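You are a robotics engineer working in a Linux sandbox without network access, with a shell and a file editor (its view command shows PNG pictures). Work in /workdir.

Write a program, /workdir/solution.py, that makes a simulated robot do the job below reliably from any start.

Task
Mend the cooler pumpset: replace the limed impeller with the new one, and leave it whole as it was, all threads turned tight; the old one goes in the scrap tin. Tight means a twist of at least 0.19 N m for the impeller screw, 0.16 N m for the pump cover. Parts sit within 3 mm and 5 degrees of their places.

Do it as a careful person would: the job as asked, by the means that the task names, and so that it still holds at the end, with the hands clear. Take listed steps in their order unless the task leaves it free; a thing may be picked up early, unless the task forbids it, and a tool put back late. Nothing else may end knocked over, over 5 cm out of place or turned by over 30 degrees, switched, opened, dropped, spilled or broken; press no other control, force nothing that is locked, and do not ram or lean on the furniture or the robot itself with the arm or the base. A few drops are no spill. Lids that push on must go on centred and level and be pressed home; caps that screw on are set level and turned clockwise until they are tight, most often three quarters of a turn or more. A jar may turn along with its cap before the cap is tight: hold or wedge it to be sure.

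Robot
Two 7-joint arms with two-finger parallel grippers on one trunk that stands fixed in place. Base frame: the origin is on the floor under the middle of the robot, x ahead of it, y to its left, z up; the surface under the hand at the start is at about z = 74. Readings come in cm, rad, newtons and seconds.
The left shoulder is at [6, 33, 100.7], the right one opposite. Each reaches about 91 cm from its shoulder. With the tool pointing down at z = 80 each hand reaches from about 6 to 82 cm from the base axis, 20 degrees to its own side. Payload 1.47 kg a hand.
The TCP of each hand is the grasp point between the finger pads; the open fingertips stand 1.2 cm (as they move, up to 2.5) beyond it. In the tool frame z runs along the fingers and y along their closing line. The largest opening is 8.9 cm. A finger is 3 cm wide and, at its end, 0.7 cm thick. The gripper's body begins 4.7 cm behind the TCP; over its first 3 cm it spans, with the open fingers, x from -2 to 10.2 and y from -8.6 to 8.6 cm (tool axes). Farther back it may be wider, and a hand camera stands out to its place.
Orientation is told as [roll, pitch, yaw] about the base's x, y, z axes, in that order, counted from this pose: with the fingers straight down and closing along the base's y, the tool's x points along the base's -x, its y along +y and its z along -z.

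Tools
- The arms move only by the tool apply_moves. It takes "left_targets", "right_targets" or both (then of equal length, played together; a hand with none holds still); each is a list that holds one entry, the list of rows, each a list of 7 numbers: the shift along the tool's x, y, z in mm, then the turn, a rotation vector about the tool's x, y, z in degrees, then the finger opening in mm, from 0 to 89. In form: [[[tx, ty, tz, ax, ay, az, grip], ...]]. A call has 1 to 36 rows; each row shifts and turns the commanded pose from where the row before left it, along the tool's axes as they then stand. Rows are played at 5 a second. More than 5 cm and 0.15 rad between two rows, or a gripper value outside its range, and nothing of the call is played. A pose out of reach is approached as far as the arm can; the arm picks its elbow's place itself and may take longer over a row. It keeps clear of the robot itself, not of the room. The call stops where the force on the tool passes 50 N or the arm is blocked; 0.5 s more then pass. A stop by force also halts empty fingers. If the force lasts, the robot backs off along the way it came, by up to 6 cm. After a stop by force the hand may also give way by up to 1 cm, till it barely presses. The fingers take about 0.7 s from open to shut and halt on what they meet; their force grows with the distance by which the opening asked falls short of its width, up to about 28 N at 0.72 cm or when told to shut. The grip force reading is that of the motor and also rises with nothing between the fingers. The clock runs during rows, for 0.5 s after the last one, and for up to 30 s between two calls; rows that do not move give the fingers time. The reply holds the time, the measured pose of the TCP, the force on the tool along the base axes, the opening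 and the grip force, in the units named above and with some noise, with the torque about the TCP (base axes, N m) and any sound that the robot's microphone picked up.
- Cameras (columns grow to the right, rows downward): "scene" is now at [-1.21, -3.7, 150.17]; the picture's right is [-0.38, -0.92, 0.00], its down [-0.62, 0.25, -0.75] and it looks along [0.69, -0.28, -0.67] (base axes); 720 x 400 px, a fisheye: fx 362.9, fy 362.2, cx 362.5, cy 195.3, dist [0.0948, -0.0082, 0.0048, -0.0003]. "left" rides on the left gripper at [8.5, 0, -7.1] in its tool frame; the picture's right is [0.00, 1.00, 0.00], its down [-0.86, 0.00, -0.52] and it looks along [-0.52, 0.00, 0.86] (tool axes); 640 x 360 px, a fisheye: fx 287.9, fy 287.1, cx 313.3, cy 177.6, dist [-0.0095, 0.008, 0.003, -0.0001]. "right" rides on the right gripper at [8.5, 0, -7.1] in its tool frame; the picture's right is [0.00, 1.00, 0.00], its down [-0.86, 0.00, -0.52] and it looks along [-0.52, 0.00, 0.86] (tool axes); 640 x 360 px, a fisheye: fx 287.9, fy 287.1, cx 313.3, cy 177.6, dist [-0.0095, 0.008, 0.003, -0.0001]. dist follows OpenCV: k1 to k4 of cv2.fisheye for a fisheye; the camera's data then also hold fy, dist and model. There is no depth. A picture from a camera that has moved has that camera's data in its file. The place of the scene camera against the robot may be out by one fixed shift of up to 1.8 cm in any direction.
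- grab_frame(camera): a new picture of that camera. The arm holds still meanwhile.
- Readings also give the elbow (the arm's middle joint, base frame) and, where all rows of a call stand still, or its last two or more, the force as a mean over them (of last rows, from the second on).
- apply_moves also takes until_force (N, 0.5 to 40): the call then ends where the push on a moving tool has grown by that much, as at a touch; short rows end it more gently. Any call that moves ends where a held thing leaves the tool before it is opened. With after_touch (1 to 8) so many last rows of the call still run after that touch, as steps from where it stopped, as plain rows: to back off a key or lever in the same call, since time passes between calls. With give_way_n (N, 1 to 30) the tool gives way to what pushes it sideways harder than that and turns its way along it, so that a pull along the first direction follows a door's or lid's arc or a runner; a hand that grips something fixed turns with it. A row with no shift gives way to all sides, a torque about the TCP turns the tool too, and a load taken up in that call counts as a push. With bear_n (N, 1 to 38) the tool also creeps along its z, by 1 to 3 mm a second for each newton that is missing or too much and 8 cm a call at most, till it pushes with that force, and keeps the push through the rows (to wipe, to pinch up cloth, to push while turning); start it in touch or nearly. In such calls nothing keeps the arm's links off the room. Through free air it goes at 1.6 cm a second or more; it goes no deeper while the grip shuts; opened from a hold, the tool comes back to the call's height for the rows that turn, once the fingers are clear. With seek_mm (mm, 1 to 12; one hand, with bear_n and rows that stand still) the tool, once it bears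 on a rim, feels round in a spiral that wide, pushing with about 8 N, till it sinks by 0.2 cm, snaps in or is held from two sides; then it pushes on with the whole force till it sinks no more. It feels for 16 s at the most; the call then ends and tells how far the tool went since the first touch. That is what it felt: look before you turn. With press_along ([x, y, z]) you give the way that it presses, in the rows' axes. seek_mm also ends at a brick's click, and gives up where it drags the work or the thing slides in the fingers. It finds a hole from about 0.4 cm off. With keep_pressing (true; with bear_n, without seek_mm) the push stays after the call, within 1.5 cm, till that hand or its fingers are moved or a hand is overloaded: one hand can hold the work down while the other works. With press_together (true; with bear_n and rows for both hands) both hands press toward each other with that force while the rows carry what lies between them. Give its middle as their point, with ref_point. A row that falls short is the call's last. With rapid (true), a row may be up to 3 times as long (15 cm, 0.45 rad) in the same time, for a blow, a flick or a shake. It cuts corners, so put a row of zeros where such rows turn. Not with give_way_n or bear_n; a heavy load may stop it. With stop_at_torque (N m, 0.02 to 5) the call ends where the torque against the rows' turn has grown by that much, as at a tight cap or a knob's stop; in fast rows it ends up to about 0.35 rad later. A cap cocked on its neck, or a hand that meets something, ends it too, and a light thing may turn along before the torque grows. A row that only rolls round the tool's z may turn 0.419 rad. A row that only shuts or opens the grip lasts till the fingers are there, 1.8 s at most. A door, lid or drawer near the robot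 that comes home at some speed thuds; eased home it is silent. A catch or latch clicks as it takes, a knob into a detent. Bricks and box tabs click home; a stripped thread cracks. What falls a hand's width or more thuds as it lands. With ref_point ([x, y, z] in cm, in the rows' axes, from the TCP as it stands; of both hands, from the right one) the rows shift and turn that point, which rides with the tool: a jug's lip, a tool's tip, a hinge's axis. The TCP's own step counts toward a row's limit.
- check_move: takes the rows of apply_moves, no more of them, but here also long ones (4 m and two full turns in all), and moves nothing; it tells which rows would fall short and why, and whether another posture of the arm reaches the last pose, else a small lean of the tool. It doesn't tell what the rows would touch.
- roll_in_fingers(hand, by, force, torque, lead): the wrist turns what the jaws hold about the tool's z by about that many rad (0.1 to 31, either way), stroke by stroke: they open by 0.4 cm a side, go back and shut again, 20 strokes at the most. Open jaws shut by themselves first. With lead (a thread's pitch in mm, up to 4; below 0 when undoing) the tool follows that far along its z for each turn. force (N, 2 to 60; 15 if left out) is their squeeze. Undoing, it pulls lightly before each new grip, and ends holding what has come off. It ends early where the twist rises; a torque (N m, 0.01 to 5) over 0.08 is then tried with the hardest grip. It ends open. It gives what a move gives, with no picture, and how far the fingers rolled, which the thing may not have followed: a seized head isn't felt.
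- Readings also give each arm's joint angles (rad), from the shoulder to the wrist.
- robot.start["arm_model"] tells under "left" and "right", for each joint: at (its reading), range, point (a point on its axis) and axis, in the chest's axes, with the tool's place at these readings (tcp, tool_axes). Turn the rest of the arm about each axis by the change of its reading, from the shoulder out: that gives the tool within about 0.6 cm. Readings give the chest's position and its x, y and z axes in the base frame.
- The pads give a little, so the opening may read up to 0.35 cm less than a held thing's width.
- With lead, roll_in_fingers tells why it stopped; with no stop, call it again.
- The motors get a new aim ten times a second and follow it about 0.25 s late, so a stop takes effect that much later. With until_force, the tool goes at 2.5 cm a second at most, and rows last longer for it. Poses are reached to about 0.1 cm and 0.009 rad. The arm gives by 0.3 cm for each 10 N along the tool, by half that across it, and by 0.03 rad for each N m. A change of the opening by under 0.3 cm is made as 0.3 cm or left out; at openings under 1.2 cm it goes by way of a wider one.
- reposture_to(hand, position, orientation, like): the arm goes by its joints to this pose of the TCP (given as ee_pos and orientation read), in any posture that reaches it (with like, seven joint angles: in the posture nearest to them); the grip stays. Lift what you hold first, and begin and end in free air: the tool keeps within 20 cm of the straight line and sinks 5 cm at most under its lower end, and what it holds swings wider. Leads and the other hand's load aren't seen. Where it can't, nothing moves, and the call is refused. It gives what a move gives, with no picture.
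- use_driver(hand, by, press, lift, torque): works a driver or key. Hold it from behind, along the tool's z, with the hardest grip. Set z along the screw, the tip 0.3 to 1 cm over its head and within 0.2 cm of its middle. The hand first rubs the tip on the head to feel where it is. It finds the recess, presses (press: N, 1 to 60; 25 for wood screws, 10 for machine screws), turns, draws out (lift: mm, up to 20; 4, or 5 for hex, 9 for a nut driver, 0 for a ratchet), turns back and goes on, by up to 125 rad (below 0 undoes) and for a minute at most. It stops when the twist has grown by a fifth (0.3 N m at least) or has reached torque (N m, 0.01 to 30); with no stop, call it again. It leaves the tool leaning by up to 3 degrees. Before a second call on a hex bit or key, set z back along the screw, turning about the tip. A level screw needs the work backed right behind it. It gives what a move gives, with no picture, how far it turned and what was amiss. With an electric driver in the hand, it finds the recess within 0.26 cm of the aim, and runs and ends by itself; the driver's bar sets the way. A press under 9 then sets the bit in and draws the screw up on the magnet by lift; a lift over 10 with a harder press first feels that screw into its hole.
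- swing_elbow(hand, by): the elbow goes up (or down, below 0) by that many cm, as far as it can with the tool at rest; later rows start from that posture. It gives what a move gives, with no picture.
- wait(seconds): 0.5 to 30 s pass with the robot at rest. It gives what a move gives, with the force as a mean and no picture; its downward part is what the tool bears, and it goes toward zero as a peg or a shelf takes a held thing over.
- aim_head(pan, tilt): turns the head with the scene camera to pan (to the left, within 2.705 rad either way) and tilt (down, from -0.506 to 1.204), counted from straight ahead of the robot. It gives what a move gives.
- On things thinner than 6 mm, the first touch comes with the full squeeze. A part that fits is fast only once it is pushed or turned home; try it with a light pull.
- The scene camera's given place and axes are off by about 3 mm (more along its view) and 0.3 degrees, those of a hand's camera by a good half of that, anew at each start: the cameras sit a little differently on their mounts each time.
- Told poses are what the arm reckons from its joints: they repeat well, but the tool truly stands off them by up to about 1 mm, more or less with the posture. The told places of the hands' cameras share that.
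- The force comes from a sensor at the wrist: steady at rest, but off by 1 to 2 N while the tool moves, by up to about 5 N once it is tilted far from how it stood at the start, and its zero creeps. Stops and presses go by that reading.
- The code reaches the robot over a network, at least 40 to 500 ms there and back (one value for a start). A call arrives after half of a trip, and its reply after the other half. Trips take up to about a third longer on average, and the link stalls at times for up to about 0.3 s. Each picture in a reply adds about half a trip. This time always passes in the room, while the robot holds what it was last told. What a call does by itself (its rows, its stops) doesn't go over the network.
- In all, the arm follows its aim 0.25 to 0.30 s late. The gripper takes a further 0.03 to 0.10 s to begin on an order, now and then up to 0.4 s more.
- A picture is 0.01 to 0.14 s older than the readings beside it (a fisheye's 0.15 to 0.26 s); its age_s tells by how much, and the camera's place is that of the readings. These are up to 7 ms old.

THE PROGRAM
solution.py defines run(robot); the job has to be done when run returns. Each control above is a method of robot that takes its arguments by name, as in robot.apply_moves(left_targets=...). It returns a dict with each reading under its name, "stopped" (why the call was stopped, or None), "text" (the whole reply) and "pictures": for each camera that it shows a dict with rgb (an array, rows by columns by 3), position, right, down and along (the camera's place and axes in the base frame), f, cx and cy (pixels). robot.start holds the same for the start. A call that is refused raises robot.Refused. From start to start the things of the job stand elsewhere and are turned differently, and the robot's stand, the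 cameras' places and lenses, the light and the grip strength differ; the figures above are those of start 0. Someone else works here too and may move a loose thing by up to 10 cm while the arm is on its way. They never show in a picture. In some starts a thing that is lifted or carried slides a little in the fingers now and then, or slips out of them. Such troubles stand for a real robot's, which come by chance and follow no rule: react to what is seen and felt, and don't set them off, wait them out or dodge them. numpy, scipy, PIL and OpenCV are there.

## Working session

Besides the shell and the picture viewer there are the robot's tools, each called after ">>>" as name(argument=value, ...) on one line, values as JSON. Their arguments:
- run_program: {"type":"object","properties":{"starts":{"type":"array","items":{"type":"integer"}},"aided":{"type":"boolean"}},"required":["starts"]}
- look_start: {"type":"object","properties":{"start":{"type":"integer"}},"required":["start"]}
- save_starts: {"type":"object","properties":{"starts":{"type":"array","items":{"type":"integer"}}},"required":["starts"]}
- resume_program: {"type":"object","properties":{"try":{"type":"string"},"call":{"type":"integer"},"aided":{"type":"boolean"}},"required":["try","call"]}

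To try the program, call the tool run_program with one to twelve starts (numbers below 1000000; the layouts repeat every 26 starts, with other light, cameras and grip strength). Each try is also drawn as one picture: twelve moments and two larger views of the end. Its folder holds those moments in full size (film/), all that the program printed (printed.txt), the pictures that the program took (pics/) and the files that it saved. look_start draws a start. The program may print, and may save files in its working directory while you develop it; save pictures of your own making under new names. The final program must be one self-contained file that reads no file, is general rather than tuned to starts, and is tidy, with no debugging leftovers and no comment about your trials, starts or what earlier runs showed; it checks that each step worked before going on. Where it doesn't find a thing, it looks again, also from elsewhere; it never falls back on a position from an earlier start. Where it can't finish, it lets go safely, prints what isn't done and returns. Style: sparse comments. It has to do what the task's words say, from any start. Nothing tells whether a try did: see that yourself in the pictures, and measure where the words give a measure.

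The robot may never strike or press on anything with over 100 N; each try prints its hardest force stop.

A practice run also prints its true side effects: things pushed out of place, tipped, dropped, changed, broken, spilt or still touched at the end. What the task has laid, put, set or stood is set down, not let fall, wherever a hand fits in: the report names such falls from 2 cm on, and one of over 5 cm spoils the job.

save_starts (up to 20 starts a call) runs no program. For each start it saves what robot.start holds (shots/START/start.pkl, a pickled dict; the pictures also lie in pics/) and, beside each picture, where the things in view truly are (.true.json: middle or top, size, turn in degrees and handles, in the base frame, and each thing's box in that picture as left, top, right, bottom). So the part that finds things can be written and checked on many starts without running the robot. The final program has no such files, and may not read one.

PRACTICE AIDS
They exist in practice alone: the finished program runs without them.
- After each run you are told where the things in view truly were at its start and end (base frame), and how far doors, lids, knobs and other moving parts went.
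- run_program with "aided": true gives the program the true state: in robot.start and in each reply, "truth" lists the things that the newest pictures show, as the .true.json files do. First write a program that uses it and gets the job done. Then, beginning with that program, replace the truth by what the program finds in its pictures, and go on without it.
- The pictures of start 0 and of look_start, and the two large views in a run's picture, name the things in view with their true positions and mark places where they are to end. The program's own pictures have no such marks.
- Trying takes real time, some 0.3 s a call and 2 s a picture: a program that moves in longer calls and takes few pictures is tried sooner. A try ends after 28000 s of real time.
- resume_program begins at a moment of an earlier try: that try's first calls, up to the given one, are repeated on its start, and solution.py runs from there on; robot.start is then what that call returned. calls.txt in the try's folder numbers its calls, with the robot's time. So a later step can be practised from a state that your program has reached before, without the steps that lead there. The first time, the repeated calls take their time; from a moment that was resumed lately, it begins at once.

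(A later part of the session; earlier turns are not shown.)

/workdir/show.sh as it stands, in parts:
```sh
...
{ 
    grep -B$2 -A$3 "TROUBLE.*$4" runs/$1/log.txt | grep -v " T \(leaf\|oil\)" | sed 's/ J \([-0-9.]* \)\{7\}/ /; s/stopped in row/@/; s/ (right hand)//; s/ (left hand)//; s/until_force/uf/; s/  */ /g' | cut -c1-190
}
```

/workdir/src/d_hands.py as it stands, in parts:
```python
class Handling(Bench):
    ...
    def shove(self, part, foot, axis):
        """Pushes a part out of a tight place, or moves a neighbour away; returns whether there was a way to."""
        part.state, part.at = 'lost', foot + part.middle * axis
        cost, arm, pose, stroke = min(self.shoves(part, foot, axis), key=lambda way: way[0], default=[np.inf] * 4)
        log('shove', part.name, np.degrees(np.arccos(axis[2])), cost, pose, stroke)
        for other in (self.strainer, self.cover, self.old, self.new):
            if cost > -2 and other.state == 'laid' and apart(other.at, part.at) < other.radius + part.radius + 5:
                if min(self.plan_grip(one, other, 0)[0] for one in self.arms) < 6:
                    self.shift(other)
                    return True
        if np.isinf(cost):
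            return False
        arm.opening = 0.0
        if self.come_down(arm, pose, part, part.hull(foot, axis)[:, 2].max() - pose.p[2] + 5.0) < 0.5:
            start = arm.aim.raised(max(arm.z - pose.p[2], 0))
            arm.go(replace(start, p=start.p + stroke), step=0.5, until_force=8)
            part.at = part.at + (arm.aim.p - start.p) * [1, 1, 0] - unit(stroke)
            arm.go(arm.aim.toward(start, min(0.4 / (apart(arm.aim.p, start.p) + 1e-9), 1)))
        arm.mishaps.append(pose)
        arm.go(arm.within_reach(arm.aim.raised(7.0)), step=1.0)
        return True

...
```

```bash
cd /workdir && grep -v " T \(leaf\|oil\)" runs/033_start407/log.txt | sed 's/ J \([-0-9.]* \)\{7\}/ /; s/stopped in row/@/; s/ (right hand)//; s/ (left hand)//; s/until_force/uf/; s/  */ /g' | cut -c1-200 | awk '/^96 /{f=1} f' | grep -n ">>" | head -150
```

```text
6: >> route right None 0 [ 75. -19. 98.] [ 73. -26. 86.] [98, 98, 97, 97, 97, 97, 97, 97]
9: >> route right None 0 [ 73. -26. 86.] [ 69. -26. 86.] [86, 89, 91, 91, 91, 91, 91]
12: >> find screwdriver [ 71.23 -23.06 76. ] [ 73.23 -31.56 74.71] [-0.69 0.72 0.12] 0.73
13: >> route right None 0 [ 69. -26. 86.] [ 65. -28. 86.] [91, 91, 89, 85, 85]
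16: >> route right None 0 [ 65. -28. 86.] [ 69. -30. 86.] [86, 86, 86, 86, 86, 86, 86]
19: >> route right None 0 [ 69. -30. 86.] [ 66. -26. 86.] [91, 91, 91, 91, 91, 92, 92, 92, 92, 92]
22: >> check screwdriver [ 68.42 -26.55 75.57] [ 73.14 -31.72 74.71] [-0.65 0.75 0.12] 0.75
23: >> across screwdriver 82.99 inf None None None
24: >> shove screwdriver 82.99 -2.8 Pose(p=array([ 75.46, -26.78, 77.27]), yaw=np.float64(-269.99999999999994), tilt=array([ 7. , -12.12, 0. ])) [-4. 0. 0.]
25: >> route right None 0 [ 66. -26. 86.] [ 75. -27. 83.] [93, 95, 95, 95, 95, 92, 92, 92, 92, 92]
32: >> route right None 0 [ 72. -27. 84.] [ 62. -28. 86.] [92, 92, 92, 92, 92, 87, 86, 86]
35: >> route right None 0 [ 62. -28. 86.] [ 68. -29. 86.] [86, 86, 86, 86, 86, 87, 87, 87]
38: >> route right None 0 [ 68. -29. 86.] [ 66. -25. 86.] [91, 91, 91, 91, 91, 91, 91, 91]
41: >> find screwdriver [ 65.59 -26.48 75.57] [ 72.76 -31.85 74.71] [-0.64 0.76 0.12] 0.71
42: >> route right None 0 [ 66. -25. 86.] [ 66. -26. 86.] [88, 88, 88, 88, 88]
45: >> route right None 0 [ 66. -26. 86.] [ 69. -30. 86.] [92, 92, 92, 92, 92, 91, 91, 91, 91, 91]
48: >> route right None 0 [ 69. -30. 86.] [ 65. -28. 86.] [86, 86, 86, 86, 86, 85, 85]
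51: >> check screwdriver [ 68.26 -26.55 75.57] [ 72.7 -31.8 74.71] [-0.64 0.76 0.12] 0.76
52: >> across screwdriver 82.99 inf None None None
53: >> shove screwdriver 82.99 -1.92 Pose(p=array([ 70.88, -24.42, 78.87]), yaw=np.float64(-45.0), tilt=array([14., 0., 0.])) [-2.83 -2.83 0. ]
54: >> route right None 0 [ 65. -28. 86.] [ 71. -24. 93.] [91, 91, 91, 91, 91, 91, 91, 91, 91, 91, 91, 91, 91, 91, 92, 92, 92]
64: >> route right None 0 [ 70. -26. 86.] [ 63. -25. 85.] [91, 91, 91, 91, 91, 90, 89, 89, 89]
67: >> route right None 0 [ 63. -25. 85.] [ 69. -30. 86.] [92, 92, 92, 92, 92, 92, 92, 91, 91, 91, 89]
70: >> route right None 0 [ 69. -30. 86.] [ 64. -29. 86.] [86, 86, 86, 86, 86, 86, 86, 86]
73: >> find screwdriver [ 67.3 -27.4 75.57] [ 72.78 -31.85 74.71] [-0.65 0.75 0.12] 0.68
74: >> route right None 0 [ 64. -29. 86.] [ 65. -28. 86.] [86, 86, 86]
77: >> route right None 0 [ 65. -28. 86.] [ 69. -30. 86.] [85, 85, 86, 86, 86, 86, 86]
80: >> route right None 0 [ 69. -30. 86.] [ 75. -26. 91.] [91, 91, 91, 91, 92, 92, 92, 92]
83: >> check screwdriver [ 68.22 -26.6 75.57] [ 72.75 -31.78 74.71] [-0.65 0.75 0.12] 0.73
84: >> across screwdriver 82.99 inf None None None
85: >> shove screwdriver 82.99 -0.87 Pose(p=array([ 63.56, -25.58, 78.94]), yaw=np.float64(-292.5), tilt=array([0., 0., 0.])) [ 3.7 -1.53 0. ]
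86: >> route right None 0 [ 75. -26. 91.] [ 64. -26. 87.] [94, 95, 95, 95, 95, 94, 94, 94, 94, 94]
94: >> route right None 0 [ 67. -27. 86.] [ 69. -31. 86.] [86, 86, 86, 86]
97: >> route right None 0 [ 69. -31. 86.] [ 74. -30. 86.] [86, 86, 85, 85, 85, 85, 85]
100: >> route right None 0 [ 74. -30. 86.] [ 66. -26. 85.] [90, 91, 92, 92, 92, 92, 92, 92, 92, 92, 92]
103: >> find screwdriver [ 70.97 -27.68 75.57] [ 74.85 -32.29 74.71] [-0.69 0.71 0.12] 0.7
104: >> route right None 0 [ 66. -26. 85.] [ 73. -28. 86.] [92, 92, 92, 93, 93, 93, 93, 93, 92, 92]
107: >> route right None 0 [ 73. -28. 86.] [ 70. -31. 86.] [89, 89, 89, 89, 89, 87, 85]
110: >> route right None 0 [ 70. -31. 86.] [ 64. -29. 85.] [87, 87, 87, 87, 87, 87, 87]
113: >> check screwdriver [ 70.02 -27.29 75.57] [ 74.6 -32.4 74.71] [-0.66 0.74 0.12] 0.72
114: >> across screwdriver 82.99 13.15 Pose(p=array([ 70.33, -27.56, 76.92]), yaw=np.float64(-48.59577179841625), tilt=array([15. , 13.23, 0. ])) 102.99 0.0
115: >> route right None 0 [ 64. -29. 84.] [ 70. -28. 90.] [89, 89, 89, 89, 89, 89, 89, 89, 89, 89, 89, 89, 89, 91, 91, 91, 91, 91]
121: >> route right screwdriver 1 [ 70. -28. 77.] [41. 14. 80.] [97, 97, 97, 97, 97, 97, 96, 89, 88, 85, 83, 83, 83, 83, 83, 83, 82, 82, 81, 81, 81, 81, 81]
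124: >> TROUBLE the screwdriver slipped out of the fingers
127: >> route right None 0 [41. 14. 82.] [43. 17. 86.] [83, 83, 83, 85, 86, 86]
130: >> route right None 0 [43. 17. 86.] [44. 13. 86.] [86, 86, 86, 86, 86, 86, 86]
133: >> route right None 0 [44. 13. 86.] [40. 11. 86.] [86, 86, 86, 86, 86, 86, 86]
136: >> find screwdriver [40.93 14.18 76. ] [35.33 28.73 74.71] [ 0.44 -0.89 0.12] 0.72
137: >> route right None 1 [40. 11. 86.] [ 55. -54. 102.] [86, 86, 87, 87, 88, 89, 89, 90, 91, 91, 92, 92, 93, 94, 94, 95, 95, 96, 97, 97, 98, 98, 99, 100, 100, 101, 102]
139: >> route left None 5 [ 55. 54. 102.] [37. 11. 98.] [102, 101, 101, 101, 101, 101, 100, 100, 100, 100, 100, 100, 99, 99, 99, 99, 99, 99, 98, 98, 98, 98, 98, 97]
142: >> route left None 4 [37. 11. 98.] [47. 20. 93.] [97, 97, 97, 96, 96, 96, 95, 95, 94, 93, 93, 93]
145: >> route left None 4 [47. 20. 93.] [44. 33. 98.] [93, 93, 93, 94, 95, 95, 96, 96, 96, 97, 97, 97]
148: >> check screwdriver [38.38 22.48 75.57] [35.61 28.52 74.71] [ 0.42 -0.9 0.12] 0.59
149: >> across screwdriver 82.99 0.88 Pose(p=array([38.71, 21.91, 76.86]), yaw=np.float64(-244.85990434976992), tilt=array([13.58, 6.37, -0. ])) 67.99 0.0
150: >> route left None 2 [44. 33. 98.] [ 55. 54. 102.] [97, 98, 98, 99, 99, 99, 100, 100, 100, 101, 101, 102]
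152: >> route right None 2 [ 55. -54. 102.] [39. 22. 82.] [101, 101, 100, 99, 99, 98, 97, 97, 96, 95, 95, 94, 93, 93, 92, 91, 91, 90, 89, 89, 88, 87, 87, 86, 85, 84, 84, 83, 82, 82]
156: >> route right screwdriver 0 [39. 22. 77.] [ 74. -43. 89.] [81, 81, 81, 81, 81, 81, 81, 81, 81, 82, 83, 90, 97, 99, 99, 99, 96, 90, 89, 91, 91, 91, 89, 87, 89, 89, 89]
164: >> hole screwdriver [0. 0. 0.] 4.2
170: >> hole screwdriver [0.35 0. 0. ] 4.8
177: >> hole screwdriver [0.18 0.3 0. ] 4.68
183: >> hole screwdriver [-0.17 0.3 0. ] 4.21
189: >> hole screwdriver [-0.35 0. 0. ] 4.21
195: >> hole screwdriver [-0.18 -0.3 0. ] 4.82
201: >> hole screwdriver [ 0.18 -0.3 0. ] 4.8
207: >> hole screwdriver [0.7 0. 0. ] 4.81
213: >> hole screwdriver [0.61 0.35 0. ] 4.79
219: >> hole screwdriver [0.35 0.61 0. ] 4.81
225: >> hole screwdriver [0. 0.7 0. ] 4.8
231: >> hole screwdriver [-0.35 0.61 0. ] 4.79
237: >> hole screwdriver [-0.61 0.35 0. ] 4.78
244: >> hole screwdriver [-0.7 0. 0. ] 4.8
251: >> hole screwdriver [-0.61 -0.35 0. ] 4.82
258: >> hole screwdriver [-0.35 -0.61 0. ] 4.81
264: >> hole screwdriver [-0. -0.7 0. ] 4.78
270: >> hole screwdriver [ 0.35 -0.61 0. ] 4.81
276: >> hole screwdriver [ 0.61 -0.35 0. ] 4.78
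282: >> hole screwdriver [1.05 0. 0. ] 4.81
289: >> hole screwdriver [0.99 0.36 0. ] 4.79
295: >> hole screwdriver [0.8 0.67 0. ] 4.79
301: >> hole screwdriver [0.53 0.91 0. ] 4.79
308: >> hole screwdriver [0.18 1.03 0. ] 4.79
314: >> hole screwdriver [-0.18 1.03 0. ] 4.77
320: >> hole screwdriver [-0.52 0.91 0. ] 4.79
326: >> hole screwdriver [-0.8 0.67 0. ] 4.8
332: >> hole screwdriver [-0.99 0.36 0. ] 4.79
338: >> hole screwdriver [-1.05 0. 0. ] 4.82
344: >> hole screwdriver [-0.99 -0.36 0. ] 4.8
350: >> hole screwdriver [-0.8 -0.67 0. ] 4.79
357: >> hole screwdriver [-0.53 -0.91 0. ] 4.81
363: >> hole screwdriver [-0.18 -1.03 0. ] 4.8
369: >> hole screwdriver [ 0.18 -1.03 0. ] 4.78
375: >> hole screwdriver [ 0.53 -0.91 0. ] 4.79
381: >> hole screwdriver [ 0.8 -0.67 0. ] 4.8
387: >> hole screwdriver [ 0.99 -0.36 0. ] 4.77
388: >> route right screwdriver 0 [ 75. -43. 87.] [41. 15. 80.] [89, 89, 89, 89, 89, 87, 86, 87, 85, 85, 86, 86, 85, 85, 85, 85, 85, 85, 84, 84, 82, 81, 81, 81, 81]
393: >> put screwdriver [44. 8. 74.] -0.2
396: >> route right None 0 [41. 15. 83.] [43. 17. 86.] [84, 84, 84, 85, 86, 86, 86, 86]
399: >> route right None 0 [43. 17. 86.] [44. 13. 86.] [86, 86, 86, 86, 86, 86, 86]
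402: >> route right None 0 [44. 13. 86.] [40. 11. 86.] [86, 86, 86, 86, 86, 86, 86]
405: >> find screwdriver [40.94 14.44 75.96] [43.67 7.62 74.71] [-0.4 0.91 0.12] 0.78
406: >> route right None 0 [40. 11. 86.] [40. 11. 86.] [86, 86, 86]
409: >> route right None 0 [40. 11. 86.] [44. 12. 86.] [85, 85, 85, 85, 85, 85, 85]
412: >> route right None 0 [44. 12. 86.] [43. 17. 86.] [85, 85, 85, 85, 85, 85, 85]
415: >> check screwdriver [40.87 13.98 75.57] [43.68 7.66 74.71] [-0.4 0.91 0.12] 0.77
416: >> across screwdriver 82.99 0.38 Pose(p=array([40.73, 14.33, 76.86]), yaw=np.float64(-66.10315082662157), tilt=array([-13.71, -6.08, -0. ])) 67.99 0.0
417: >> route right None 0 [43. 17. 86.] [41. 14. 82.] [85, 85, 85, 84, 83, 83, 83]
421: >> route right screwdriver 0 [41. 14. 77.] [ 74. -43. 89.] [81, 81, 81, 82, 83, 85, 85, 85, 86, 86, 85, 85, 86, 86, 85, 89, 91, 89, 87, 87, 89, 89, 89, 89, 89]
427: >> hole screwdriver [0. 0. 0.] 4.03
433: >> hole screwdriver [0.35 0. 0. ] 4.64
439: >> hole screwdriver [0.18 0.3 0. ] 4.64
445: >> hole screwdriver [-0.17 0.3 0. ] 4.02
451: >> hole screwdriver [-0.35 0. 0. ] 4.03
457: >> hole screwdriver [-0.18 -0.3 0. ] 4.62
463: >> hole screwdriver [ 0.18 -0.3 0. ] 4.63
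469: >> hole screwdriver [0.7 0. 0. ] 4.64
475: >> hole screwdriver [0.61 0.35 0. ] 4.63
481: >> hole screwdriver [0.35 0.61 0. ] 4.62
488: >> hole screwdriver [0. 0.7 0. ] 4.63
494: >> hole screwdriver [-0.35 0.61 0. ] 4.63
500: >> hole screwdriver [-0.61 0.35 0. ] 4.63
506: >> hole screwdriver [-0.7 0. 0. ] 4.63
512: >> hole screwdriver [-0.61 -0.35 0. ] 4.64
518: >> hole screwdriver [-0.35 -0.61 0. ] 4.62
524: >> hole screwdriver [-0. -0.7 0. ] 4.63
530: >> hole screwdriver [ 0.35 -0.61 0. ] 4.63
536: >> hole screwdriver [ 0.61 -0.35 0. ] 4.63
542: >> hole screwdriver [1.05 0. 0. ] 4.65
548: >> hole screwdriver [0.99 0.36 0. ] 4.65
554: >> hole screwdriver [0.8 0.67 0. ] 4.64
560: >> hole screwdriver [0.53 0.91 0. ] 4.64
566: >> hole screwdriver [0.18 1.03 0. ] 4.62
572: >> hole screwdriver [-0.18 1.03 0. ] 4.64
578: >> hole screwdriver [-0.52 0.91 0. ] 4.63
584: >> hole screwdriver [-0.8 0.67 0. ] 4.61
590: >> hole screwdriver [-0.99 0.36 0. ] 4.63
596: >> hole screwdriver [-1.05 0. 0. ] 4.63
602: >> hole screwdriver [-0.99 -0.36 0. ] 4.63
608: >> hole screwdriver [-0.8 -0.67 0. ] 4.62
614: >> hole screwdriver [-0.53 -0.91 0. ] 4.63
620: >> hole screwdriver [-0.18 -1.03 0. ] 4.64
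626: >> hole screwdriver [ 0.18 -1.03 0. ] 4.62
632: >> hole screwdriver [ 0.53 -0.91 0. ] 4.63
638: >> hole screwdriver [ 0.8 -0.67 0. ] 4.61
644: >> hole screwdriver [ 0.99 -0.36 0. ] 4.61
645: >> route right screwdriver 0 [ 75. -43. 87.] [41. 15. 80.] [89, 89, 89, 89, 89, 87, 86, 85, 85, 86, 86, 86, 85, 85, 85, 85, 85, 85, 84, 84, 82, 81, 81, 81, 81]
650: >> put screwdriver [44. 8. 74.] -0.2
653: >> route right None 0 [41. 15. 83.] [43. 17. 86.] [84, 84, 84, 85, 86, 86, 86, 86]
656: >> route right None 0 [43. 17. 86.] [44. 13. 86.] [86, 86, 86, 86, 86, 86, 86]
659: >> route right None 0 [44. 13. 86.] [40. 11. 86.] [86, 86, 86, 86, 86, 86, 86]
662: >> find screwdriver [41.07 14.52 75.95] [43.55 7.8 74.71] [-0.41 0.91 0.12] 0.76
```

```bash
cd /workdir && ls runs/033_start407 runs/033_start407/film; cat src/c_bench.py
```

```text
runs/033_start407:
calls.txt
film
film.png
log.txt
pics
printed.txt
solution.py

runs/033_start407/film:
00_0s.png
01_32s.png
02_74s.png
03_135s.png
04_220s.png
05_316s.png
06_453s.png
07_622s.png
08_807s.png
09_999s.png
10_1170s.png
11_1358s.png


class Bench:
    """Where things are, and how the hands get about between them."""

    def __init__(self, robot):
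        self.link = Link(robot)
        self.arms = self.left, self.right = Arm(self.link, 'left'), Arm(self.link, 'right')
        self.parts = make_parts()
        self.strainer, self.cover, self.old, self.new, self.screw, self.driver, self.tin = self.parts
        self.pump = self.holster = self.worker = None
        self.flats = 0.0
        self.overviews, self.records, self.finds = 0, [], []

    def seat(self, part):
        return self.pump + part.seat * UP

    @property
    def turn(self):
        """How the pump's board is turned, by where the screwdriver's block stands."""
        return np.exp(1j * np.angle(complex(*(self.holster - self.pump)[:2]) / (4 - 27j)))

    def obstacles(self, but=None):
        """Upright boxes with round corners, as rows of x, y, half length, half width, radius, bottom and top."""
        pump = [(0, 0, 0, 4.2, 0, 8.3), (0, 0, 0, 3.8, 0, 13.5), (0, 0, 0, 3.2, 0, 14.7), (0, 0, 0, 2.5, 0, 18.2)]
        spout, board = (-5.2j, 0, 1.0, 0.8, 10.5, 12.5), (0, 5.5, 8.5, 0, 0, 1.8)
        block, card = (4 - 24j, 2.0, 5.0, 0, 0, 5.0), (30 + 24j, 0, 16.0, 7.0, 0, 27.0)
        origin, turn, things = complex(*self.pump[:2]), self.turn, []
        for at, *size in [*pump, spout, board, block, card]:
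            things.append(((origin + turn * at).real, (origin + turn * at).imag, *size))
        things += [(*wall[:2], 0, 0, 1.8, 0, self.tin.height) for wall in self.tin.at + 6.2 * circle(12)]
        for part in (part for part in self.parts if part not in (but, self.tin)):
            if part.state == 'fitted':
                things.append((*self.pump[:2], 0, 0, part.radius, 0, part.seat + part.height))
            elif part.state == 'laid':
                things.append((*part.at[:2], 0, 0, part.radius, 0, part.at[2] + part.height - TABLE))
            elif part.state == 'lost':
                if part.at is None or apart(part.at, self.pump) < 8:
                    things.append((*self.pump[:2], 0, 0, part.radius, 0, 18.0 + part.height))
                if part.at is not None:
                    things.append((*part.at[:2], 0, 0, 1.2 * part.radius, 0, part.at[2] + part.radius - TABLE))
        return np.array(things) + [0, 0, 0, 0, 0, TABLE, TABLE]

    def level_gaps(self, points, things):
        away = (points[..., None, :2] - things[:, :2]) @ [1, 1j] / self.turn
        return beyond_corner(abs(away.real) - things[:, 2], abs(away.imag) - things[:, 3]) - things[:, 4]

    def gaps(self, spots, but=None):
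        return self.level_gaps(spots, self.obstacles(but)).min(-1)

    def ground(self, spots, below, but):
        """The height of the highest top under each spot, of those below the given height."""
        things = self.obstacles(but)
        return np.where((self.level_gaps(spots, things) < 0) & (things[:, 6] < below), things[:, 6], TABLE).max(-1)

    def clearance(self, points, but=None):
        things, z = self.obstacles(but), points[..., 2:]
        return beyond_corner(self.level_gaps(points, things), np.maximum(things[:, 5] - z, z - things[:, 6])).min(-1)

    def room(self, pose, opening, but=None, shifts=np.zeros(3)):
        """The least gap between the hand and anything else, there and on the way down; the bench stops no finger."""
        balls = hand_balls(opening)
        shifts = np.reshape(shifts, (-1, 3))
        shifts = np.vstack([shifts, *(shifts[[0, -1]] + height * UP for height in (3, 6, 9))])
        centres = pose.to_base(balls[:, :3]) + shifts[:, None]
        gaps = self.clearance(centres, but)
        gaps[:, 8:] = np.minimum(gaps[:, 8:], centres[:, 8:, 2] - TABLE)
        return float((gaps - balls[:, 3]).min())

    def clear_height(self, arm, pose, things):
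        """The least height of the TCP, at this place and attitude, that keeps hand and load well clear."""
        balls = hand_balls(max(arm.opening, arm.width))
        if arm.load:
            balls = np.vstack([balls, arm.load.balls()])
        centres, wide = pose.to_base(balls[:, :3]), balls[:, 3:]
        tops = np.where(self.level_gaps(centres, things) < wide + 2.8, things[:, 6] + 2.8, TABLE + 4.5).max(1)
        return pose.p[2] + float(np.max(tops + wide[:, 0] - centres[:, 2]))

    def free_spot(self, arms, gap=9.0, alone=False):
        """A place on the bench that these arms reach well; what one arm alone needs goes to that arm's side."""
        spots = grid(((25 + gap, 66), (-50, 50)), 2.0, TABLE)
        reaches = [np.linalg.norm(spots[:, :2] - arm.shoulder[:2], axis=1) for arm in arms]
        cost = (np.linalg.norm(spots - self.pump, axis=1) + 25 * np.maximum(gap - self.gaps(spots), 0)
                + sum(20 * np.maximum(reach - 72 + gap, 0) + 6 * np.maximum(50 - reach, 0) for reach in reaches)
                + alone * np.maximum(16 - arms[0].side * spots[:, 1], 0))
        return spots[np.argmin(cost)]

    def travel(self, arm, goal, step=4.0):
        """Goes to the goal with the other arm out of the way."""
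        self.park(self.left if arm is self.right else self.right)
        self.cross(arm, goal, step)

    def route(self, arm, start, goal, bulge):
        """The cost and the poses of a way that bends aside by so much; a load stays as low as it can."""
        count = int(max((apart(start.p, goal.p) + abs(bulge)) / 3.0, np.linalg.norm(goal.tilt - start.tilt) / 7)) + 2
        first, last = start.yaw, goal.yaw
        if min(apart(start.p, arm.shoulder), apart(goal.p, arm.shoulder)) < 54 or bulge:
            # Near its highest yaw the arm swings its elbow out, and would twist round close by the shoulder.
            first, last = (min(pose.yaw, arm.yaws(pose.p)[1] - 60) for pose in (start, goal))
        if start.p[2] < goal.p[2]:
            first = np.clip(first, last - 7 * count, last + 7 * count)
        else:
            last = np.clip(last, first - 7 * count, first + 7 * count)
        legs = [(start.yaw, first, 0, 0), (first, last, 0, 1), (last, goal.yaw, 1, 1)]
        marks = [np.linspace((a, begin), (b, end), count if begin < end else int(np.ceil(abs(b - a) / 23)), False)
                 for a, b, begin, end in legs]
        aside, poses = bulge * np.cross(UP, unit((goal.p - start.p) * [1, 1, 0])), []
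        for yaw, share in np.vstack([*marks, (goal.yaw, 1)]):
            pose = start.toward(goal, share)
            poses.append(Pose(pose.p + aside * 4 * share * (1 - share), yaw, pose.tilt))
        places, things = np.array([pose.p for pose in poses]), self.obstacles()
        wanted = np.minimum(places[:, 2], min(start.p[2], goal.p[2]) if arm.load else np.inf)
        wanted = np.maximum(wanted, [self.clear_height(arm, pose, things) for pose in poses])
        way = np.append(0, np.cumsum(np.linalg.norm(np.diff(places[:, :2], axis=0), axis=1)))
        heights = np.max(wanted - 2.5 * np.maximum(abs(way - way[:, None]) - 2.0, 0), 1)
        poses = [pose.raised(z - pose.p[2]) for pose, z in zip(poses, heights)]
        climb = abs(np.diff([start.p[2], *heights, goal.p[2]])).sum()
        awkward = [max(arm.strain(pose), 46 - apart(pose.p, arm.shoulder), 36 - pose.p[0]) for pose in poses]
        aloft = np.diff(way) @ (heights[1:] - heights.min()) * bool(arm.load)
        return way[-1] + climb + 0.2 * aloft + 2 * sum(awkward), poses

    def cross(self, arm, goal, step=4.0):
        """Goes over or round whatever lies in the way."""
        arm.parked = False
        if not arm.load and (arm.twisted or arm.read('joint angles')[1] < -0.5 and arm.z > 105):
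            if arm.z < 104:
                arm.go(arm.within_reach(arm.aim.raised(104 - arm.z)))
            arm.unwind(self.parking(arm))
        routes = [self.route(arm, arm.aim, goal, bulge) for bulge in (0, 6, -6, 12, -12, 18, -18)]
        poses = min(routes, key=lambda route: route[0])[1]
        log('route', arm.name, arm.load and arm.load.part.name, int(np.argmin([r[0] for r in routes])), arm.aim.p.round(), goal.p.round(), [int(p.p[2]) for p in poses])
        if poses[0].p[2] > arm.aim.p[2] + 1:
            poses.insert(0, poses[0])
        if poses[-1].p[2] > goal.p[2] + 1:
            poses += [poses[-1], goal.raised(1.0)]
        arm.go(*map(arm.within_reach, [*poses, goal]), None, step=step)

    def parking(self, arm):
        p = np.array([55.0, 54.0 * arm.side, 102.0])
        return Pose(p, np.mean(arm.yaws(p)))

    def park(self, arm):
        if not arm.parked:
            pose = self.parking(arm)
            low, high = arm.yaws(pose.p)
            self.cross(arm, replace(pose, yaw=np.clip(arm.aim.yaw, low + 30, high - 60)))
            arm.parked = True

    def overview(self):
        """Three views of the bench with both hands drawn back, each time from a little elsewhere."""
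        for arm in self.arms:
            if self.holster is not None and arm.z < 108:
                self.park(arm)
        x, y, pan = [(36, 36, 0.0), (42, 40, -0.3), (42, 30, 0.3)][self.overviews % 3]
        self.overviews += 1
        for arm in self.arms:
            p = np.array([x, y * arm.side, 111.0])
            arm.unwind(Pose(p, arm.bearing(p) + 30 * arm.side, np.array([-12.0 * arm.side, -12, 0])))
            arm.parked = False
        self.link.call('aim_head', pan=pan, tilt=0.9)
        return [View(self.link.picture('scene')), self.left.view(), self.right.view()]

    def watch(self):
        """Four views of the pump's surroundings, always from the same places."""
        views = {}
        for arm in sorted(self.arms, key=lambda one: one.parked):
            for yaw in (205 * arm.side, 285 * arm.side):
                arm.opening = 8.9
                self.travel(arm, arm.within_reach(Pose(self.pump + 27 * UP - 8 * heading(yaw), yaw)))
                views[yaw] = arm.view()
        return [views[yaw] for yaw in sorted(views)]

    def laid_hulls(self):
        return [part.hull(part.at) for part in self.parts if part.state == 'laid' and part is not self.tin]

    def fittings(self):
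        """Hulls of the bright bolts and brackets on the pump's board."""
        places = self.turn * np.array([4.5 + 7.5j, 4.5 - 7.5j, -4.5 + 7.5j, -4.5 - 7.5j, 5.2j, -5.2j])
        return [self.pump + (at.real, at.imag, 2.0) + 0.7 * circle(8) for at in places]

    def record(self):
        """Pictures to compare with, should the screw or the limed impeller fall: neither has a telling colour."""
        self.records = self.records or [(view, self.laid_hulls()) for view in self.watch()]

    def changes(self):
        known = self.laid_hulls() + [self.cover.hull(self.seat(self.cover))]
        return [view.subtract(earlier, known + hulls) for view, (earlier, hulls) in zip(self.watch(), self.records)]

    def viewpoints(self, arm, part, close):
        """Poses that put the part in the middle of the hand's picture: cost, line of sight and pose."""
        camera, ray = np.array([8.5, 0, -7.1]), np.array([-0.42, 0, 0.91] if close else [-0.57, 0, 0.82])
        first, outward = arm.yaws(part.at)[0] - 10, heading(arm.bearing(part.at) - 90)
        for spin, distance, lean in product(range(0, 280, 20), range(12 if close else 21, 42, 3), (0, 15, 30, 45)):
            pose = Pose(part.at, first + spin, lean * outward).placing(camera + distance * ray, part.at)
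            low, high = arm.yaws(pose.p)
            if low - 15 < pose.yaw < high - 45 and arm.stretch(pose) <= arm.REACH:
                sight = pose.axes @ ray
                hidden = self.clearance(part.at - np.outer(np.arange(2, distance), sight), part).min() < 0.3
                fingers = pose.to_base(hand_balls(arm.opening)[:8, :3])[:, 2].min() - TABLE + 0.2
                room = min(self.room(pose, arm.opening, self.screw), fingers)
                yield distance + lean / 8 + 20 * hidden + 15 * max(2.5 - room, 0) + 2 * arm.strain(pose), sight, pose

    def look_round(self, part, close=False):
        """Three near views of the place where a part is thought to be, from different sides."""
        arm = min(self.arms, key=lambda one: abs(apart(one.shoulder, part.at) - 55) + 8 * one.parked
                  - one.side * part.at[1] / 2)
        arm.opening = 1.2 if close else 8.9
        options, poses = list(self.viewpoints(arm, part, close)), []
        for _ in range(3 * bool(options)):
            _, taken, pose = min(options, key=lambda option: option[0])
            options = [(cost + 40 * max(0.7 - np.linalg.norm(sight - taken), 0), sight, other)
                       for cost, sight, other in options]
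            poses.append(pose)
        if not poses:
            raise Trouble(f'the {part.name} is too far off')
        views = []
        for pose in sorted(poses, key=lambda one: one.yaw, reverse=bool(arm.aim.yaw > arm.yaws(part.at)[0] + 120)):
            self.travel(arm, pose)
            views.append(arm.view(self.laid_hulls() + self.fittings() if part is self.screw else ()))
        return views

    def hiding_places(self, part):
        area, step = ((25.0, 86.0), (-72.0, 72.0)), 0.35 * part.radius
        if part is self.screw:
            points = grid(area, step, TABLE)
            points[:, 2] = self.ground(points, TABLE + 2, part) + part.LYING
            visits = np.linalg.norm(points[:, None] - np.reshape(self.finds, (-1, 3)), axis=2) < 1.5
            points = points[(visits.sum(1) < 3) & (self.clearance(points, part) > -0.3)]
        else:
            points = np.vstack([cube(area, step, TABLE, TABLE + 4 + part.radius),
                                cube(around(self.pump, 7), step, TABLE + 5, TABLE + 20 + part.height),
                                cube(around(self.holster, 4), step, TABLE + 5, TABLE + 11)])
        return points[np.hypot(points[:, 0] - 6, abs(points[:, 1]) - 33) < 84]

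    def looks(self, part):
        """Ever wider views in which to seek a part: the views, how many should show it, and the circle they cover."""
        last, faint = part.at, part in (self.old, self.screw) and bool(self.records)
        compare_first = faint and (last is None or self.gaps(last, part) < 10)
        if compare_first:
            yield self.changes(), 2, self.pump, 40
        if last is not None:
            part.at = np.append(last[:2], max(last[2], self.ground(last, np.inf, part)))
            yield self.look_round(part), 3, last, 16
        if not compare_first:
            yield self.changes() if faint else self.watch(), 2, self.pump, 40
        for _ in range(3):
            views = self.overview()
            yield views, 2, self.pump, 80
            yield views[:1], 1, self.pump, 80

    def find(self, part):
        """Foot and axis of a lost part. Each likely place is checked from close by."""
        points = self.hiding_places(part)
        for views, count, centre, radius in self.looks(part):
            compared = views[0].compared
            for _ in range(3):
                likely = points[within(points, centre, radius)]
                if part is self.screw and not compared:
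                    likely = likely[self.gaps(likely, part) > 1.5]
                foot, axis, score = part.locate(views, likely, count)
                log('find', part.name, 'changes' if radius == 40 else None if radius == 80 else centre, foot, axis, score)
                if score < part.least * (0.6 if radius > 40 else 1.0):
                    break
                part.at = lead = foot + part.middle * axis
                if part is self.screw:
                    self.finds.append(lead)
                    foot, axis, score = part.attitude(self.look_round(part, close=True))
                elif part is not self.old or not compared or self.gaps(lead, part) > 4:
                    foot, axis, score = part.locate(self.look_round(part), points[within(points, lead, 8)], 3)
                log('check', part.name, lead, foot, axis, score)
                if score >= part.least:
                    part.at = foot + part.middle * axis
                    return foot, axis
                points = points[np.linalg.norm(points - lead, axis=1) > 1.5 + part.radius]
        self.finds, part.at = [], None
        raise Trouble(f'the {part.name} is not to be found')

    def sight(self, arm, part):
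        """Looks at an upright part from close by; returns whether it is still about where it was thought to be."""
        view = arm.view()
        at, score = part.fit([view], around(part.at, 12.0), part.at[2])
        log('sight', part.name, at, score)
        if score < min(part.least, 0.4):
            raise part.lose(part.at if part is self.tin else None, f'the {part.name} is not where it was')
        moved, part.at = apart(at, part.at), at
        if part is self.driver:
            rim, turn = np.multiply.outer([1.65, 1.75, 1.85, 1.95], circle(72)), circle(72) @ [1, 1j, 0]
            yellow = view.sample(view.mask('yellow'), at + 8.6 * UP + rim).mean(0)
            self.flats += (np.degrees(np.angle(-yellow @ turn ** 4)) / 4 - 5 - self.flats + 45) % 90 - 45
            log('flats', self.flats)
        return moved < 2.5
```

```bash
cd /workdir && F='s/ J \([-0-9.]* \)\{7\}/ /; s/stopped in row/@/; s/ (right hand)//; s/ (left hand)//; s/until_force/uf/; s/  */ /g'; grep -n "^ *T " runs/033_start407/log.txt | grep -v screwdriver | sed "$F" | cut -c1-140 | awk '{k=$3" "$4; last[k]=$0} END{for(k in last) print last[k]}'; echo; sed "$F" runs/033_start407/log.txt | cut -c1-200 | awk '/^178 /{f=1} /^192 /{f=0} f'; echo ...;  sed "$F" runs/033_start407/log.txt | cut -c1-200 | awk '/^553 /{f=1} f' | tail -80
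```

```text
23: T scrap tin [73.9, 15.6, 75.6] tilt 0 yaw -99.0 
3: T new impeller [57.2, -18.2, 75.4] tilt 0 yaw -148.0 
34: T leaflet [96.3, 19.2, 87.3] tilt 0 yaw -97.0 
48: T pump strainer [57.9, -29.9, 77.8] tilt 0 yaw -147.0 rel [ 0.1 -0.06 7.99]
85: T oil can [106.0, -57.0, 83.3] tilt 0 yaw 70.0 
191: T impeller screw [70.0, -15.0, 91.4] tilt 0 yaw 42.0 
78: T pump cover [52.0, -8.1, 75.9] tilt 0 yaw 58.0 rel [-0.07 0.03 0.84]
192: T limed impeller [70.0, -15.0, 90.3] tilt 0 yaw -90.0 

178 grab_frame {'camera': 'left'}
 >> check screwdriver [38.38 22.48 75.57] [35.61 28.52 74.71] [ 0.42 -0.9 0.12] 0.59
 >> across screwdriver 82.99 0.88 Pose(p=array([38.71, 21.91, 76.86]), yaw=np.float64(-244.85990434976992), tilt=array([13.58, 6.37, -0. ])) 67.99 0.0
 >> route left None 2 [44. 33. 98.] [ 55. 54. 102.] [97, 98, 98, 99, 99, 99, 100, 100, 100, 101, 101, 102]
179 t491.7 L r14 [54.97, 54.04, 102.0] [ 0. 0.1 -117.9] F [0.8, 0.5, 0.4] Tz 0.0 w 8.9 
 >> route right None 2 [ 55. -54. 102.] [39. 22. 82.] [101, 101, 100, 99, 99, 98, 97, 97, 96, 95, 95, 94, 93, 93, 92, 91, 91, 90, 89, 89, 88, 87, 87, 86, 85, 84, 84, 83, 82, 82]
180 t499.3 R r32 [38.62, 21.91, 82.27] [ 0.1 -15.2 115.3] F [-0.2, 0.0, 0.4] Tz 0.0 w 5.76 
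181 t503.7 R r18 {'uf': 3.0} [38.65, 21.9, 76.83] [ 0.1 -15.3 115.3] F [0.1, 0.0, 0.1] Tz 0.02 w 5.76 
182 t505.8 R r2 [38.66, 21.89, 76.84] [ 0.1 -15.2 115.3] F [-0.1, 0.0, 0.1] Tz 0.02 w 3.55 
 >> route right screwdriver 0 [39. 22. 77.] [ 74. -43. 89.] [81, 81, 81, 81, 81, 81, 81, 81, 81, 82, 83, 90, 97, 99, 99, 99, 96, 90, 89, 91, 91, 91, 89, 87, 89, 89, 89]
183 t514.0 R r36 [67.61, -31.88, 90.27] [ -34.6 50.2 -149.8] F [-0.4, 0.2, -1.2] Tz -0.06 w 3.55 
 T stubby screwdriver [67.1, -30.7, 87.0] tilt 102 yaw 166.0 rel [-2.41 0.21 2.55]
184 t516.5 R r9 [73.7, -43.11, 88.78] [ -0.4 68. -110.1] F [-0.4, 0.5, -1.7] Tz -0.05 w 3.55 
 T stubby screwdriver [74.3, -41.8, 85.5] tilt 83 yaw 50.0 rel [-2.5 0.13 2.56]
185 t521.1 R r36 {'uf': 5.85} [73.66, -43.06, 86.46] [ -0.5 68. -110.2] F [-0.7, 0.4, -0.5] Tz -0.05 w 3.55 @ 19: TOUCH
 T stubby screwdriver [74.3, -41.7, 83.2] tilt 83 yaw 50.0 rel [-2.46 0.16 2.61]
186 t522.8 R r29 {'uf': 5.85} [73.66, -43.06, 86.46] [ -0.5 68. -110.2] F [-0.8, 0.4, -0.1] Tz -0.07 w 3.55 @ 4: TOUCH
 >> hole screwdriver [0. 0. 0.] 4.2
187 t523.9 R r2 [74.02, -43.11, 87.27] [ -0.4 67.9 -110.1] F [-0.5, 0.0, -1.6] Tz -0.05 w 3.55 
 T stubby screwdriver [74.6, -41.8, 84.0] tilt 83 yaw 50.0 rel [-2.49 0.11 2.55]
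188 t525.8 R r34 {'uf': 5.85} [74.01, -43.09, 87.06] [ -0.5 68. -110.2] F [-0.7, 0.5, -0.6] Tz -0.09 w 3.55 @ 5: TOUCH
 T stubby screwdriver [74.6, -41.8, 83.8] tilt 83 yaw 50.0 rel [-2.49 0.13 2.53]
189 t527.4 R r33 {'uf': 5.85} [74.01, -43.09, 87.06] [ -0.5 68. -110.2] F [-0.5, 0.5, -0.4] Tz -0.05 w 3.55 @ 4: TOUCH
 >> hole screwdriver [0.35 0. 0. ] 4.8
190 t528.5 R r2 [73.8, -42.78, 87.56] [ -0.4 68. -110.2] F [-0.7, 0.0, -1.4] Tz -0.08 w 3.55 
 T stubby screwdriver [74.4, -41.5, 84.3] tilt 83 yaw 50.0 rel [-2.5 0.14 2.53]
191 t531.1 R r36 {'uf': 5.85} [73.75, -42.85, 86.91] [ -0.8 67.9 -110.4] F [-1.7, -0.2, -1.4] Tz -0.08 w 3.55 @ 8: TOUCH
 T stubby screwdriver [74.3, -41.5, 83.6] tilt 83 yaw 51.0 rel [-2.52 0.08 2.59]
...
 T stubby screwdriver [74.4, -41.9, 79.5] tilt 83 yaw -6.0 rel [-2.43 0.28 2.04]
 >> sink 0.3
573 t1250.4 R r5 [73.6, -42.77, 87.79] [ 0.4 69.9 -116.8] F [-0.5, 0.2, -1.3] Tz -0.07 w 5.15 
 >> route right None 0 [ 74. -43. 88.] [ 75. -39. 91.] [89, 89, 90, 90, 90, 91, 91, 91, 91, 91, 91, 91]
574 t1254.7 R r15 [75.12, -38.59, 91.52] [ 0.2 -0.2 -107.4] F [-0.2, 0.3, -0.1] Tz 0.0 w 8.9 
575 grab_frame {'camera': 'right'}
 >> route right None 0 [ 75. -39. 91.] [ 74. -45. 91.] [91, 91, 91, 91, 91, 91, 91, 91, 91, 91, 91]
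576 t1258.6 R r13 [74.28, -45.43, 91.54] [-0.1 0. 92.7] F [0.1, 0.1, 0.0] Tz 0.01 w 8.9 
577 grab_frame {'camera': 'right'}
 >> route right None 0 [ 74. -45. 91.] [ 71. -43. 91.] [91, 91, 91, 91, 91, 91, 91]
578 t1261.5 R r9 [70.66, -42.72, 91.55] [ 0. -0.1 12.5] F [-0.2, -0.1, -0.5] Tz 0.0 w 8.9 
579 grab_frame {'camera': 'right'}
 >> find screwdriver [ 74.07 -41.93 81.34] [ 74.08 -41.88 74. ] [0. 0. 1.] 0.64
 >> route right None 0 [ 71. -43. 91.] [ 71. -43. 91.] [91, 91, 91]
580 t1266.5 R r5 [70.65, -42.61, 91.17] [ 0. 0. 12.5] F [-0.2, 0.0, 0.1] Tz 0.01 w 8.9 
581 grab_frame {'camera': 'right'}
 >> route right None 0 [ 71. -43. 91.] [ 74. -45. 91.] [91, 91, 91, 91, 91, 91, 91]
582 t1269.5 R r9 [74.24, -45.42, 91.15] [ 0. -0.1 92.7] F [-0.3, 0.1, 0.0] Tz -0.01 w 8.9 
583 grab_frame {'camera': 'right'}
 >> route right None 0 [ 74. -45. 91.] [ 75. -39. 91.] [91, 91, 91, 91, 91, 91, 91, 91, 91, 91, 91]
584 t1273.3 R r13 [75.15, -38.55, 91.16] [ 0. 0.1 -107.2] F [-0.1, 0.0, 0.0] Tz 0.0 w 8.9 
585 grab_frame {'camera': 'right'}
 >> check screwdriver [ 74.08 -41.88 81. ] [ 74.08 -41.86 74. ] [0. 0. 1.] 0.67
 >> STEP tighten_screw
 >> plan screwdriver Pose(p=array([ 74.04, -41.98, 81.95]), yaw=np.float64(-174.6938153994662), tilt=array([ 0., -0., 0.]))
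 >> route right None 0 [ 75. -39. 91.] [ 74. -42. 88.] [91, 91, 90, 89, 89, 89, 89]
586 t1279.9 R r11 [74.06, -42.01, 87.95] [ -0.2 0. -174.7] F [-0.1, 0.2, 0.0] Tz 0.01 w 5.47 
587 grab_frame {'camera': 'right'}
 >> sight screwdriver [ 74.05 -41.94 74.76] 0.82
 >> flats 98.15
588 t1281.3 R r1 [74.06, -41.93, 87.64] [ -0.2 0.1 -171.9] F [-0.1, 0.2, 0.0] Tz 0.02 w 5.47 
589 t1284.5 R r12 {'uf': 5.0} [74.04, -41.95, 81.95] [ -0.2 0.1 -171.9] F [-0.2, -0.1, 0.1] Tz 0.02 w 5.47 
590 t1285.9 R r1 [74.05, -41.94, 82.0] [ -0.1 0.1 -171.9] F [-0.1, -0.1, 0.3] Tz 0.01 w 3.36 
 T stubby screwdriver [74.4, -42.0, 79.5] tilt 83 yaw 8.0 rel [0.33 0.11 2.5 ]
591 t1287.0 R r2 [74.09, -42.01, 82.0] [ -0.7 -0.1 -171.7] F [-3.2, 5.0, 1.7] Tz 0.01 w 3.36 
 T stubby screwdriver [74.4, -42.0, 79.5] tilt 84 yaw 13.0 rel [0.31 0.06 2.5 ]
592 t1288.2 R r2 [73.92, -41.86, 81.98] [ 0.3 0.1 -172.1] F [0.5, -3.0, 0.2] Tz 0.01 w 3.36 
 T stubby screwdriver [74.3, -41.9, 79.5] tilt 83 yaw 4.0 rel [0.37 0.08 2.48]
593 t1289.1 R r1 [74.02, -41.91, 82.02] [ 0. 0. -171.9] F [-0.9, -0.9, 0.2] Tz 0.01 w 3.36 
 T stubby screwdriver [74.4, -41.9, 79.5] tilt 83 yaw 7.0 rel [0.38 0.04 2.52]
 >> rock [ 74.05 -41.94 82. ] [ 74.09 -42.01 82. ] [ 73.92 -41.86 81.98]
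594 t1292.1 R r8 [74.05, -41.92, 81.97] [ -0.1 0. -81.8] F [-0.3, 0.0, -0.1] Tz 0.0 w 3.14 
 T stubby screwdriver [74.4, -41.9, 79.5] tilt 84 yaw 3.0 rel [-0.03 0.35 2.47]
595 t1293.3 R r2 [74.13, -41.91, 82.0] [ -0.9 0. -81.9] F [-10.2, -0.2, 2.3] Tz 0.01 w 3.14 
 T stubby screwdriver [74.5, -41.9, 79.6] tilt 84 yaw 3.0 rel [-0.04 0.41 2.39]
596 t1294.4 R r2 [73.94, -41.91, 82.04] [ 0.7 -0.2 -81.7] F [9.3, -0.7, 0.0] Tz 0.0 w 3.14 
 T stubby screwdriver [74.3, -41.9, 79.6] tilt 83 yaw 2.0 rel [-0.03 0.33 2.44]
597 t1295.4 R r1 [74.03, -41.91, 82.0] [ -0.2 0. -81.8] F [0.0, -0.1, 0.0] Tz 0.01 w 3.14 
 T stubby screwdriver [74.4, -41.9, 79.6] tilt 84 yaw 3.0 rel [-0.04 0.38 2.4 ]
 >> rock [ 74.05 -41.92 81.97] [ 74.13 -41.91 82. ] [ 73.94 -41.91 82.04]
598 t1297.7 R r5 [74.04, -41.92, 82.02] [ -0.1 0. -81.8] F [0.2, -0.1, 0.1] Tz 0.0 w 3.14 
 T stubby screwdriver [74.4, -41.9, 79.5] tilt 83 yaw 3.0 rel [-0.03 0.36 2.52]
599 t1299.7 R r6 [74.1, -41.98, 87.2] [ -0.1 0. -81.8] F [-0.2, 0.3, -1.0] Tz 0.02 w 3.14 
 T stubby screwdriver [74.4, -42.0, 84.7] tilt 83 yaw 3.0 rel [-0.06 0.3 2.5 ]
 >> route right screwdriver 0 [ 74. -42. 87.] [ 70. -15. 103.] [88, 88, 88, 88, 88, 89, 95, 96, 100, 102, 102, 102]
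600 t1304.1 R r18 [69.92, -14.96, 102.65] [ 0.1 -0.5 -14.4] F [0.0, 0.2, -0.7] Tz 0.0 w 3.14 
 T stubby screwdriver [70.0, -14.7, 100.2] tilt 83 yaw 67.0 rel [0.01 0.27 2.45]
601 t1306.3 R r7 {'uf': 3.0} [69.97, -14.98, 100.15] [ 0. 0. -14.4] F [-0.2, -0.1, -0.5] Tz 0.0 w 3.14 
 T stubby screwdriver [70.1, -14.7, 97.7] tilt 83 yaw 71.0 rel [-0.06 0.3 2.45]
602 t1307.6 R r3 [69.97, -14.97, 100.13] [ 0. 0.1 -14.4] F [-0.2, -0.1, -0.7] Tz 0.01 w 3.14 
 T stubby screwdriver [70.1, -14.7, 97.6] tilt 83 yaw 71.0 rel [-0.06 0.29 2.53]
603 t1330.5 R use_driver {'by': 12.57, 'press': 10, 'lift': 4, 'torque': 0.38} [69.82, -14.98, 99.2] [ -0.4 0.5 165.6] F [-0.1, -0.2, 0.4] Tz 0.01 w 3.14 the twist has grown turned: 2.531 stopped: the
 T stubby screwdriver [69.8, -15.4, 96.7] tilt 84 yaw -103.0 rel [0.06 0.43 2.5 ]
 >> tip [-0.08 -0. 1.36]
 >> route right screwdriver 0 [ 70. -15. 99.] [ 74. -42. 88.] [102, 102, 102, 100, 96, 95, 89, 88, 88, 88, 88, 88, 88, 88]
604 t1335.4 R r20 [74.14, -41.87, 88.41] [ -0.2 0. -82.3] F [-0.3, -0.1, -0.9] Tz -0.01 w 3.14 
 T stubby screwdriver [74.5, -41.9, 85.9] tilt 84 yaw 5.0 rel [-0.08 0.36 2.51]
605 t1342.0 R r36 {'uf': 5.85} [74.1, -41.89, 84.67] [ -0.3 0. -82.4] F [-0.1, -0.7, 0.3] Tz 0.0 w 3.14 @ 29: TOUCH
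 T stubby screwdriver [74.5, -41.9, 82.2] tilt 84 yaw 3.0 rel [-0.06 0.41 2.47]
606 t1343.6 R r19 {'uf': 5.85} [74.1, -41.9, 84.67] [ -0.3 0. -82.4] F [0.0, -0.4, 0.1] Tz 0.0 w 3.14 @ 5: TOUCH
607 t1350.0 R r3 {'bear_n': 5, 'seek_mm': 5} [74.09, -42.03, 82.02] [ 0. 0.6 -82.3] F [-0.2, -0.2, 0.3] Tz 0.01 w 3.14 @ 3: it sank and bears again, or is held from two sides the right tool went since
 T stubby screwdriver [74.4, -42.0, 79.5] tilt 84 yaw 10.0 rel [-0.04 0.31 2.52]
 >> hole screwdriver [0. 0. 0.] 0.07
608 t1351.5 R r4 {'uf': 8.78} [74.11, -42.03, 82.02] [ 0.1 0.6 -82.3] F [-4.2, 0.5, 7.0] Tz 0.02 w 3.14 
 T stubby screwdriver [74.4, -42.0, 79.5] tilt 83 yaw 9.0 rel [-0.04 0.29 2.52]
 >> sink 0.07
609 t1353.9 R r5 [74.08, -42.05, 87.5] [ 0. 0.6 -82.3] F [-0.2, 0.0, -0.8] Tz -0.01 w 4.74 
 >> STEP stand_back
 >> route right None 0 [ 74. -42. 88.] [ 55. -54. 102.] [89, 89, 89, 91, 92, 94, 95, 97, 99, 100, 102]
610 t1357.5 R r14 [54.91, -53.92, 101.99] [ -0.1 0. -113.4] F [0.1, -0.2, -0.2] Tz 0.01 w 4.74 
```

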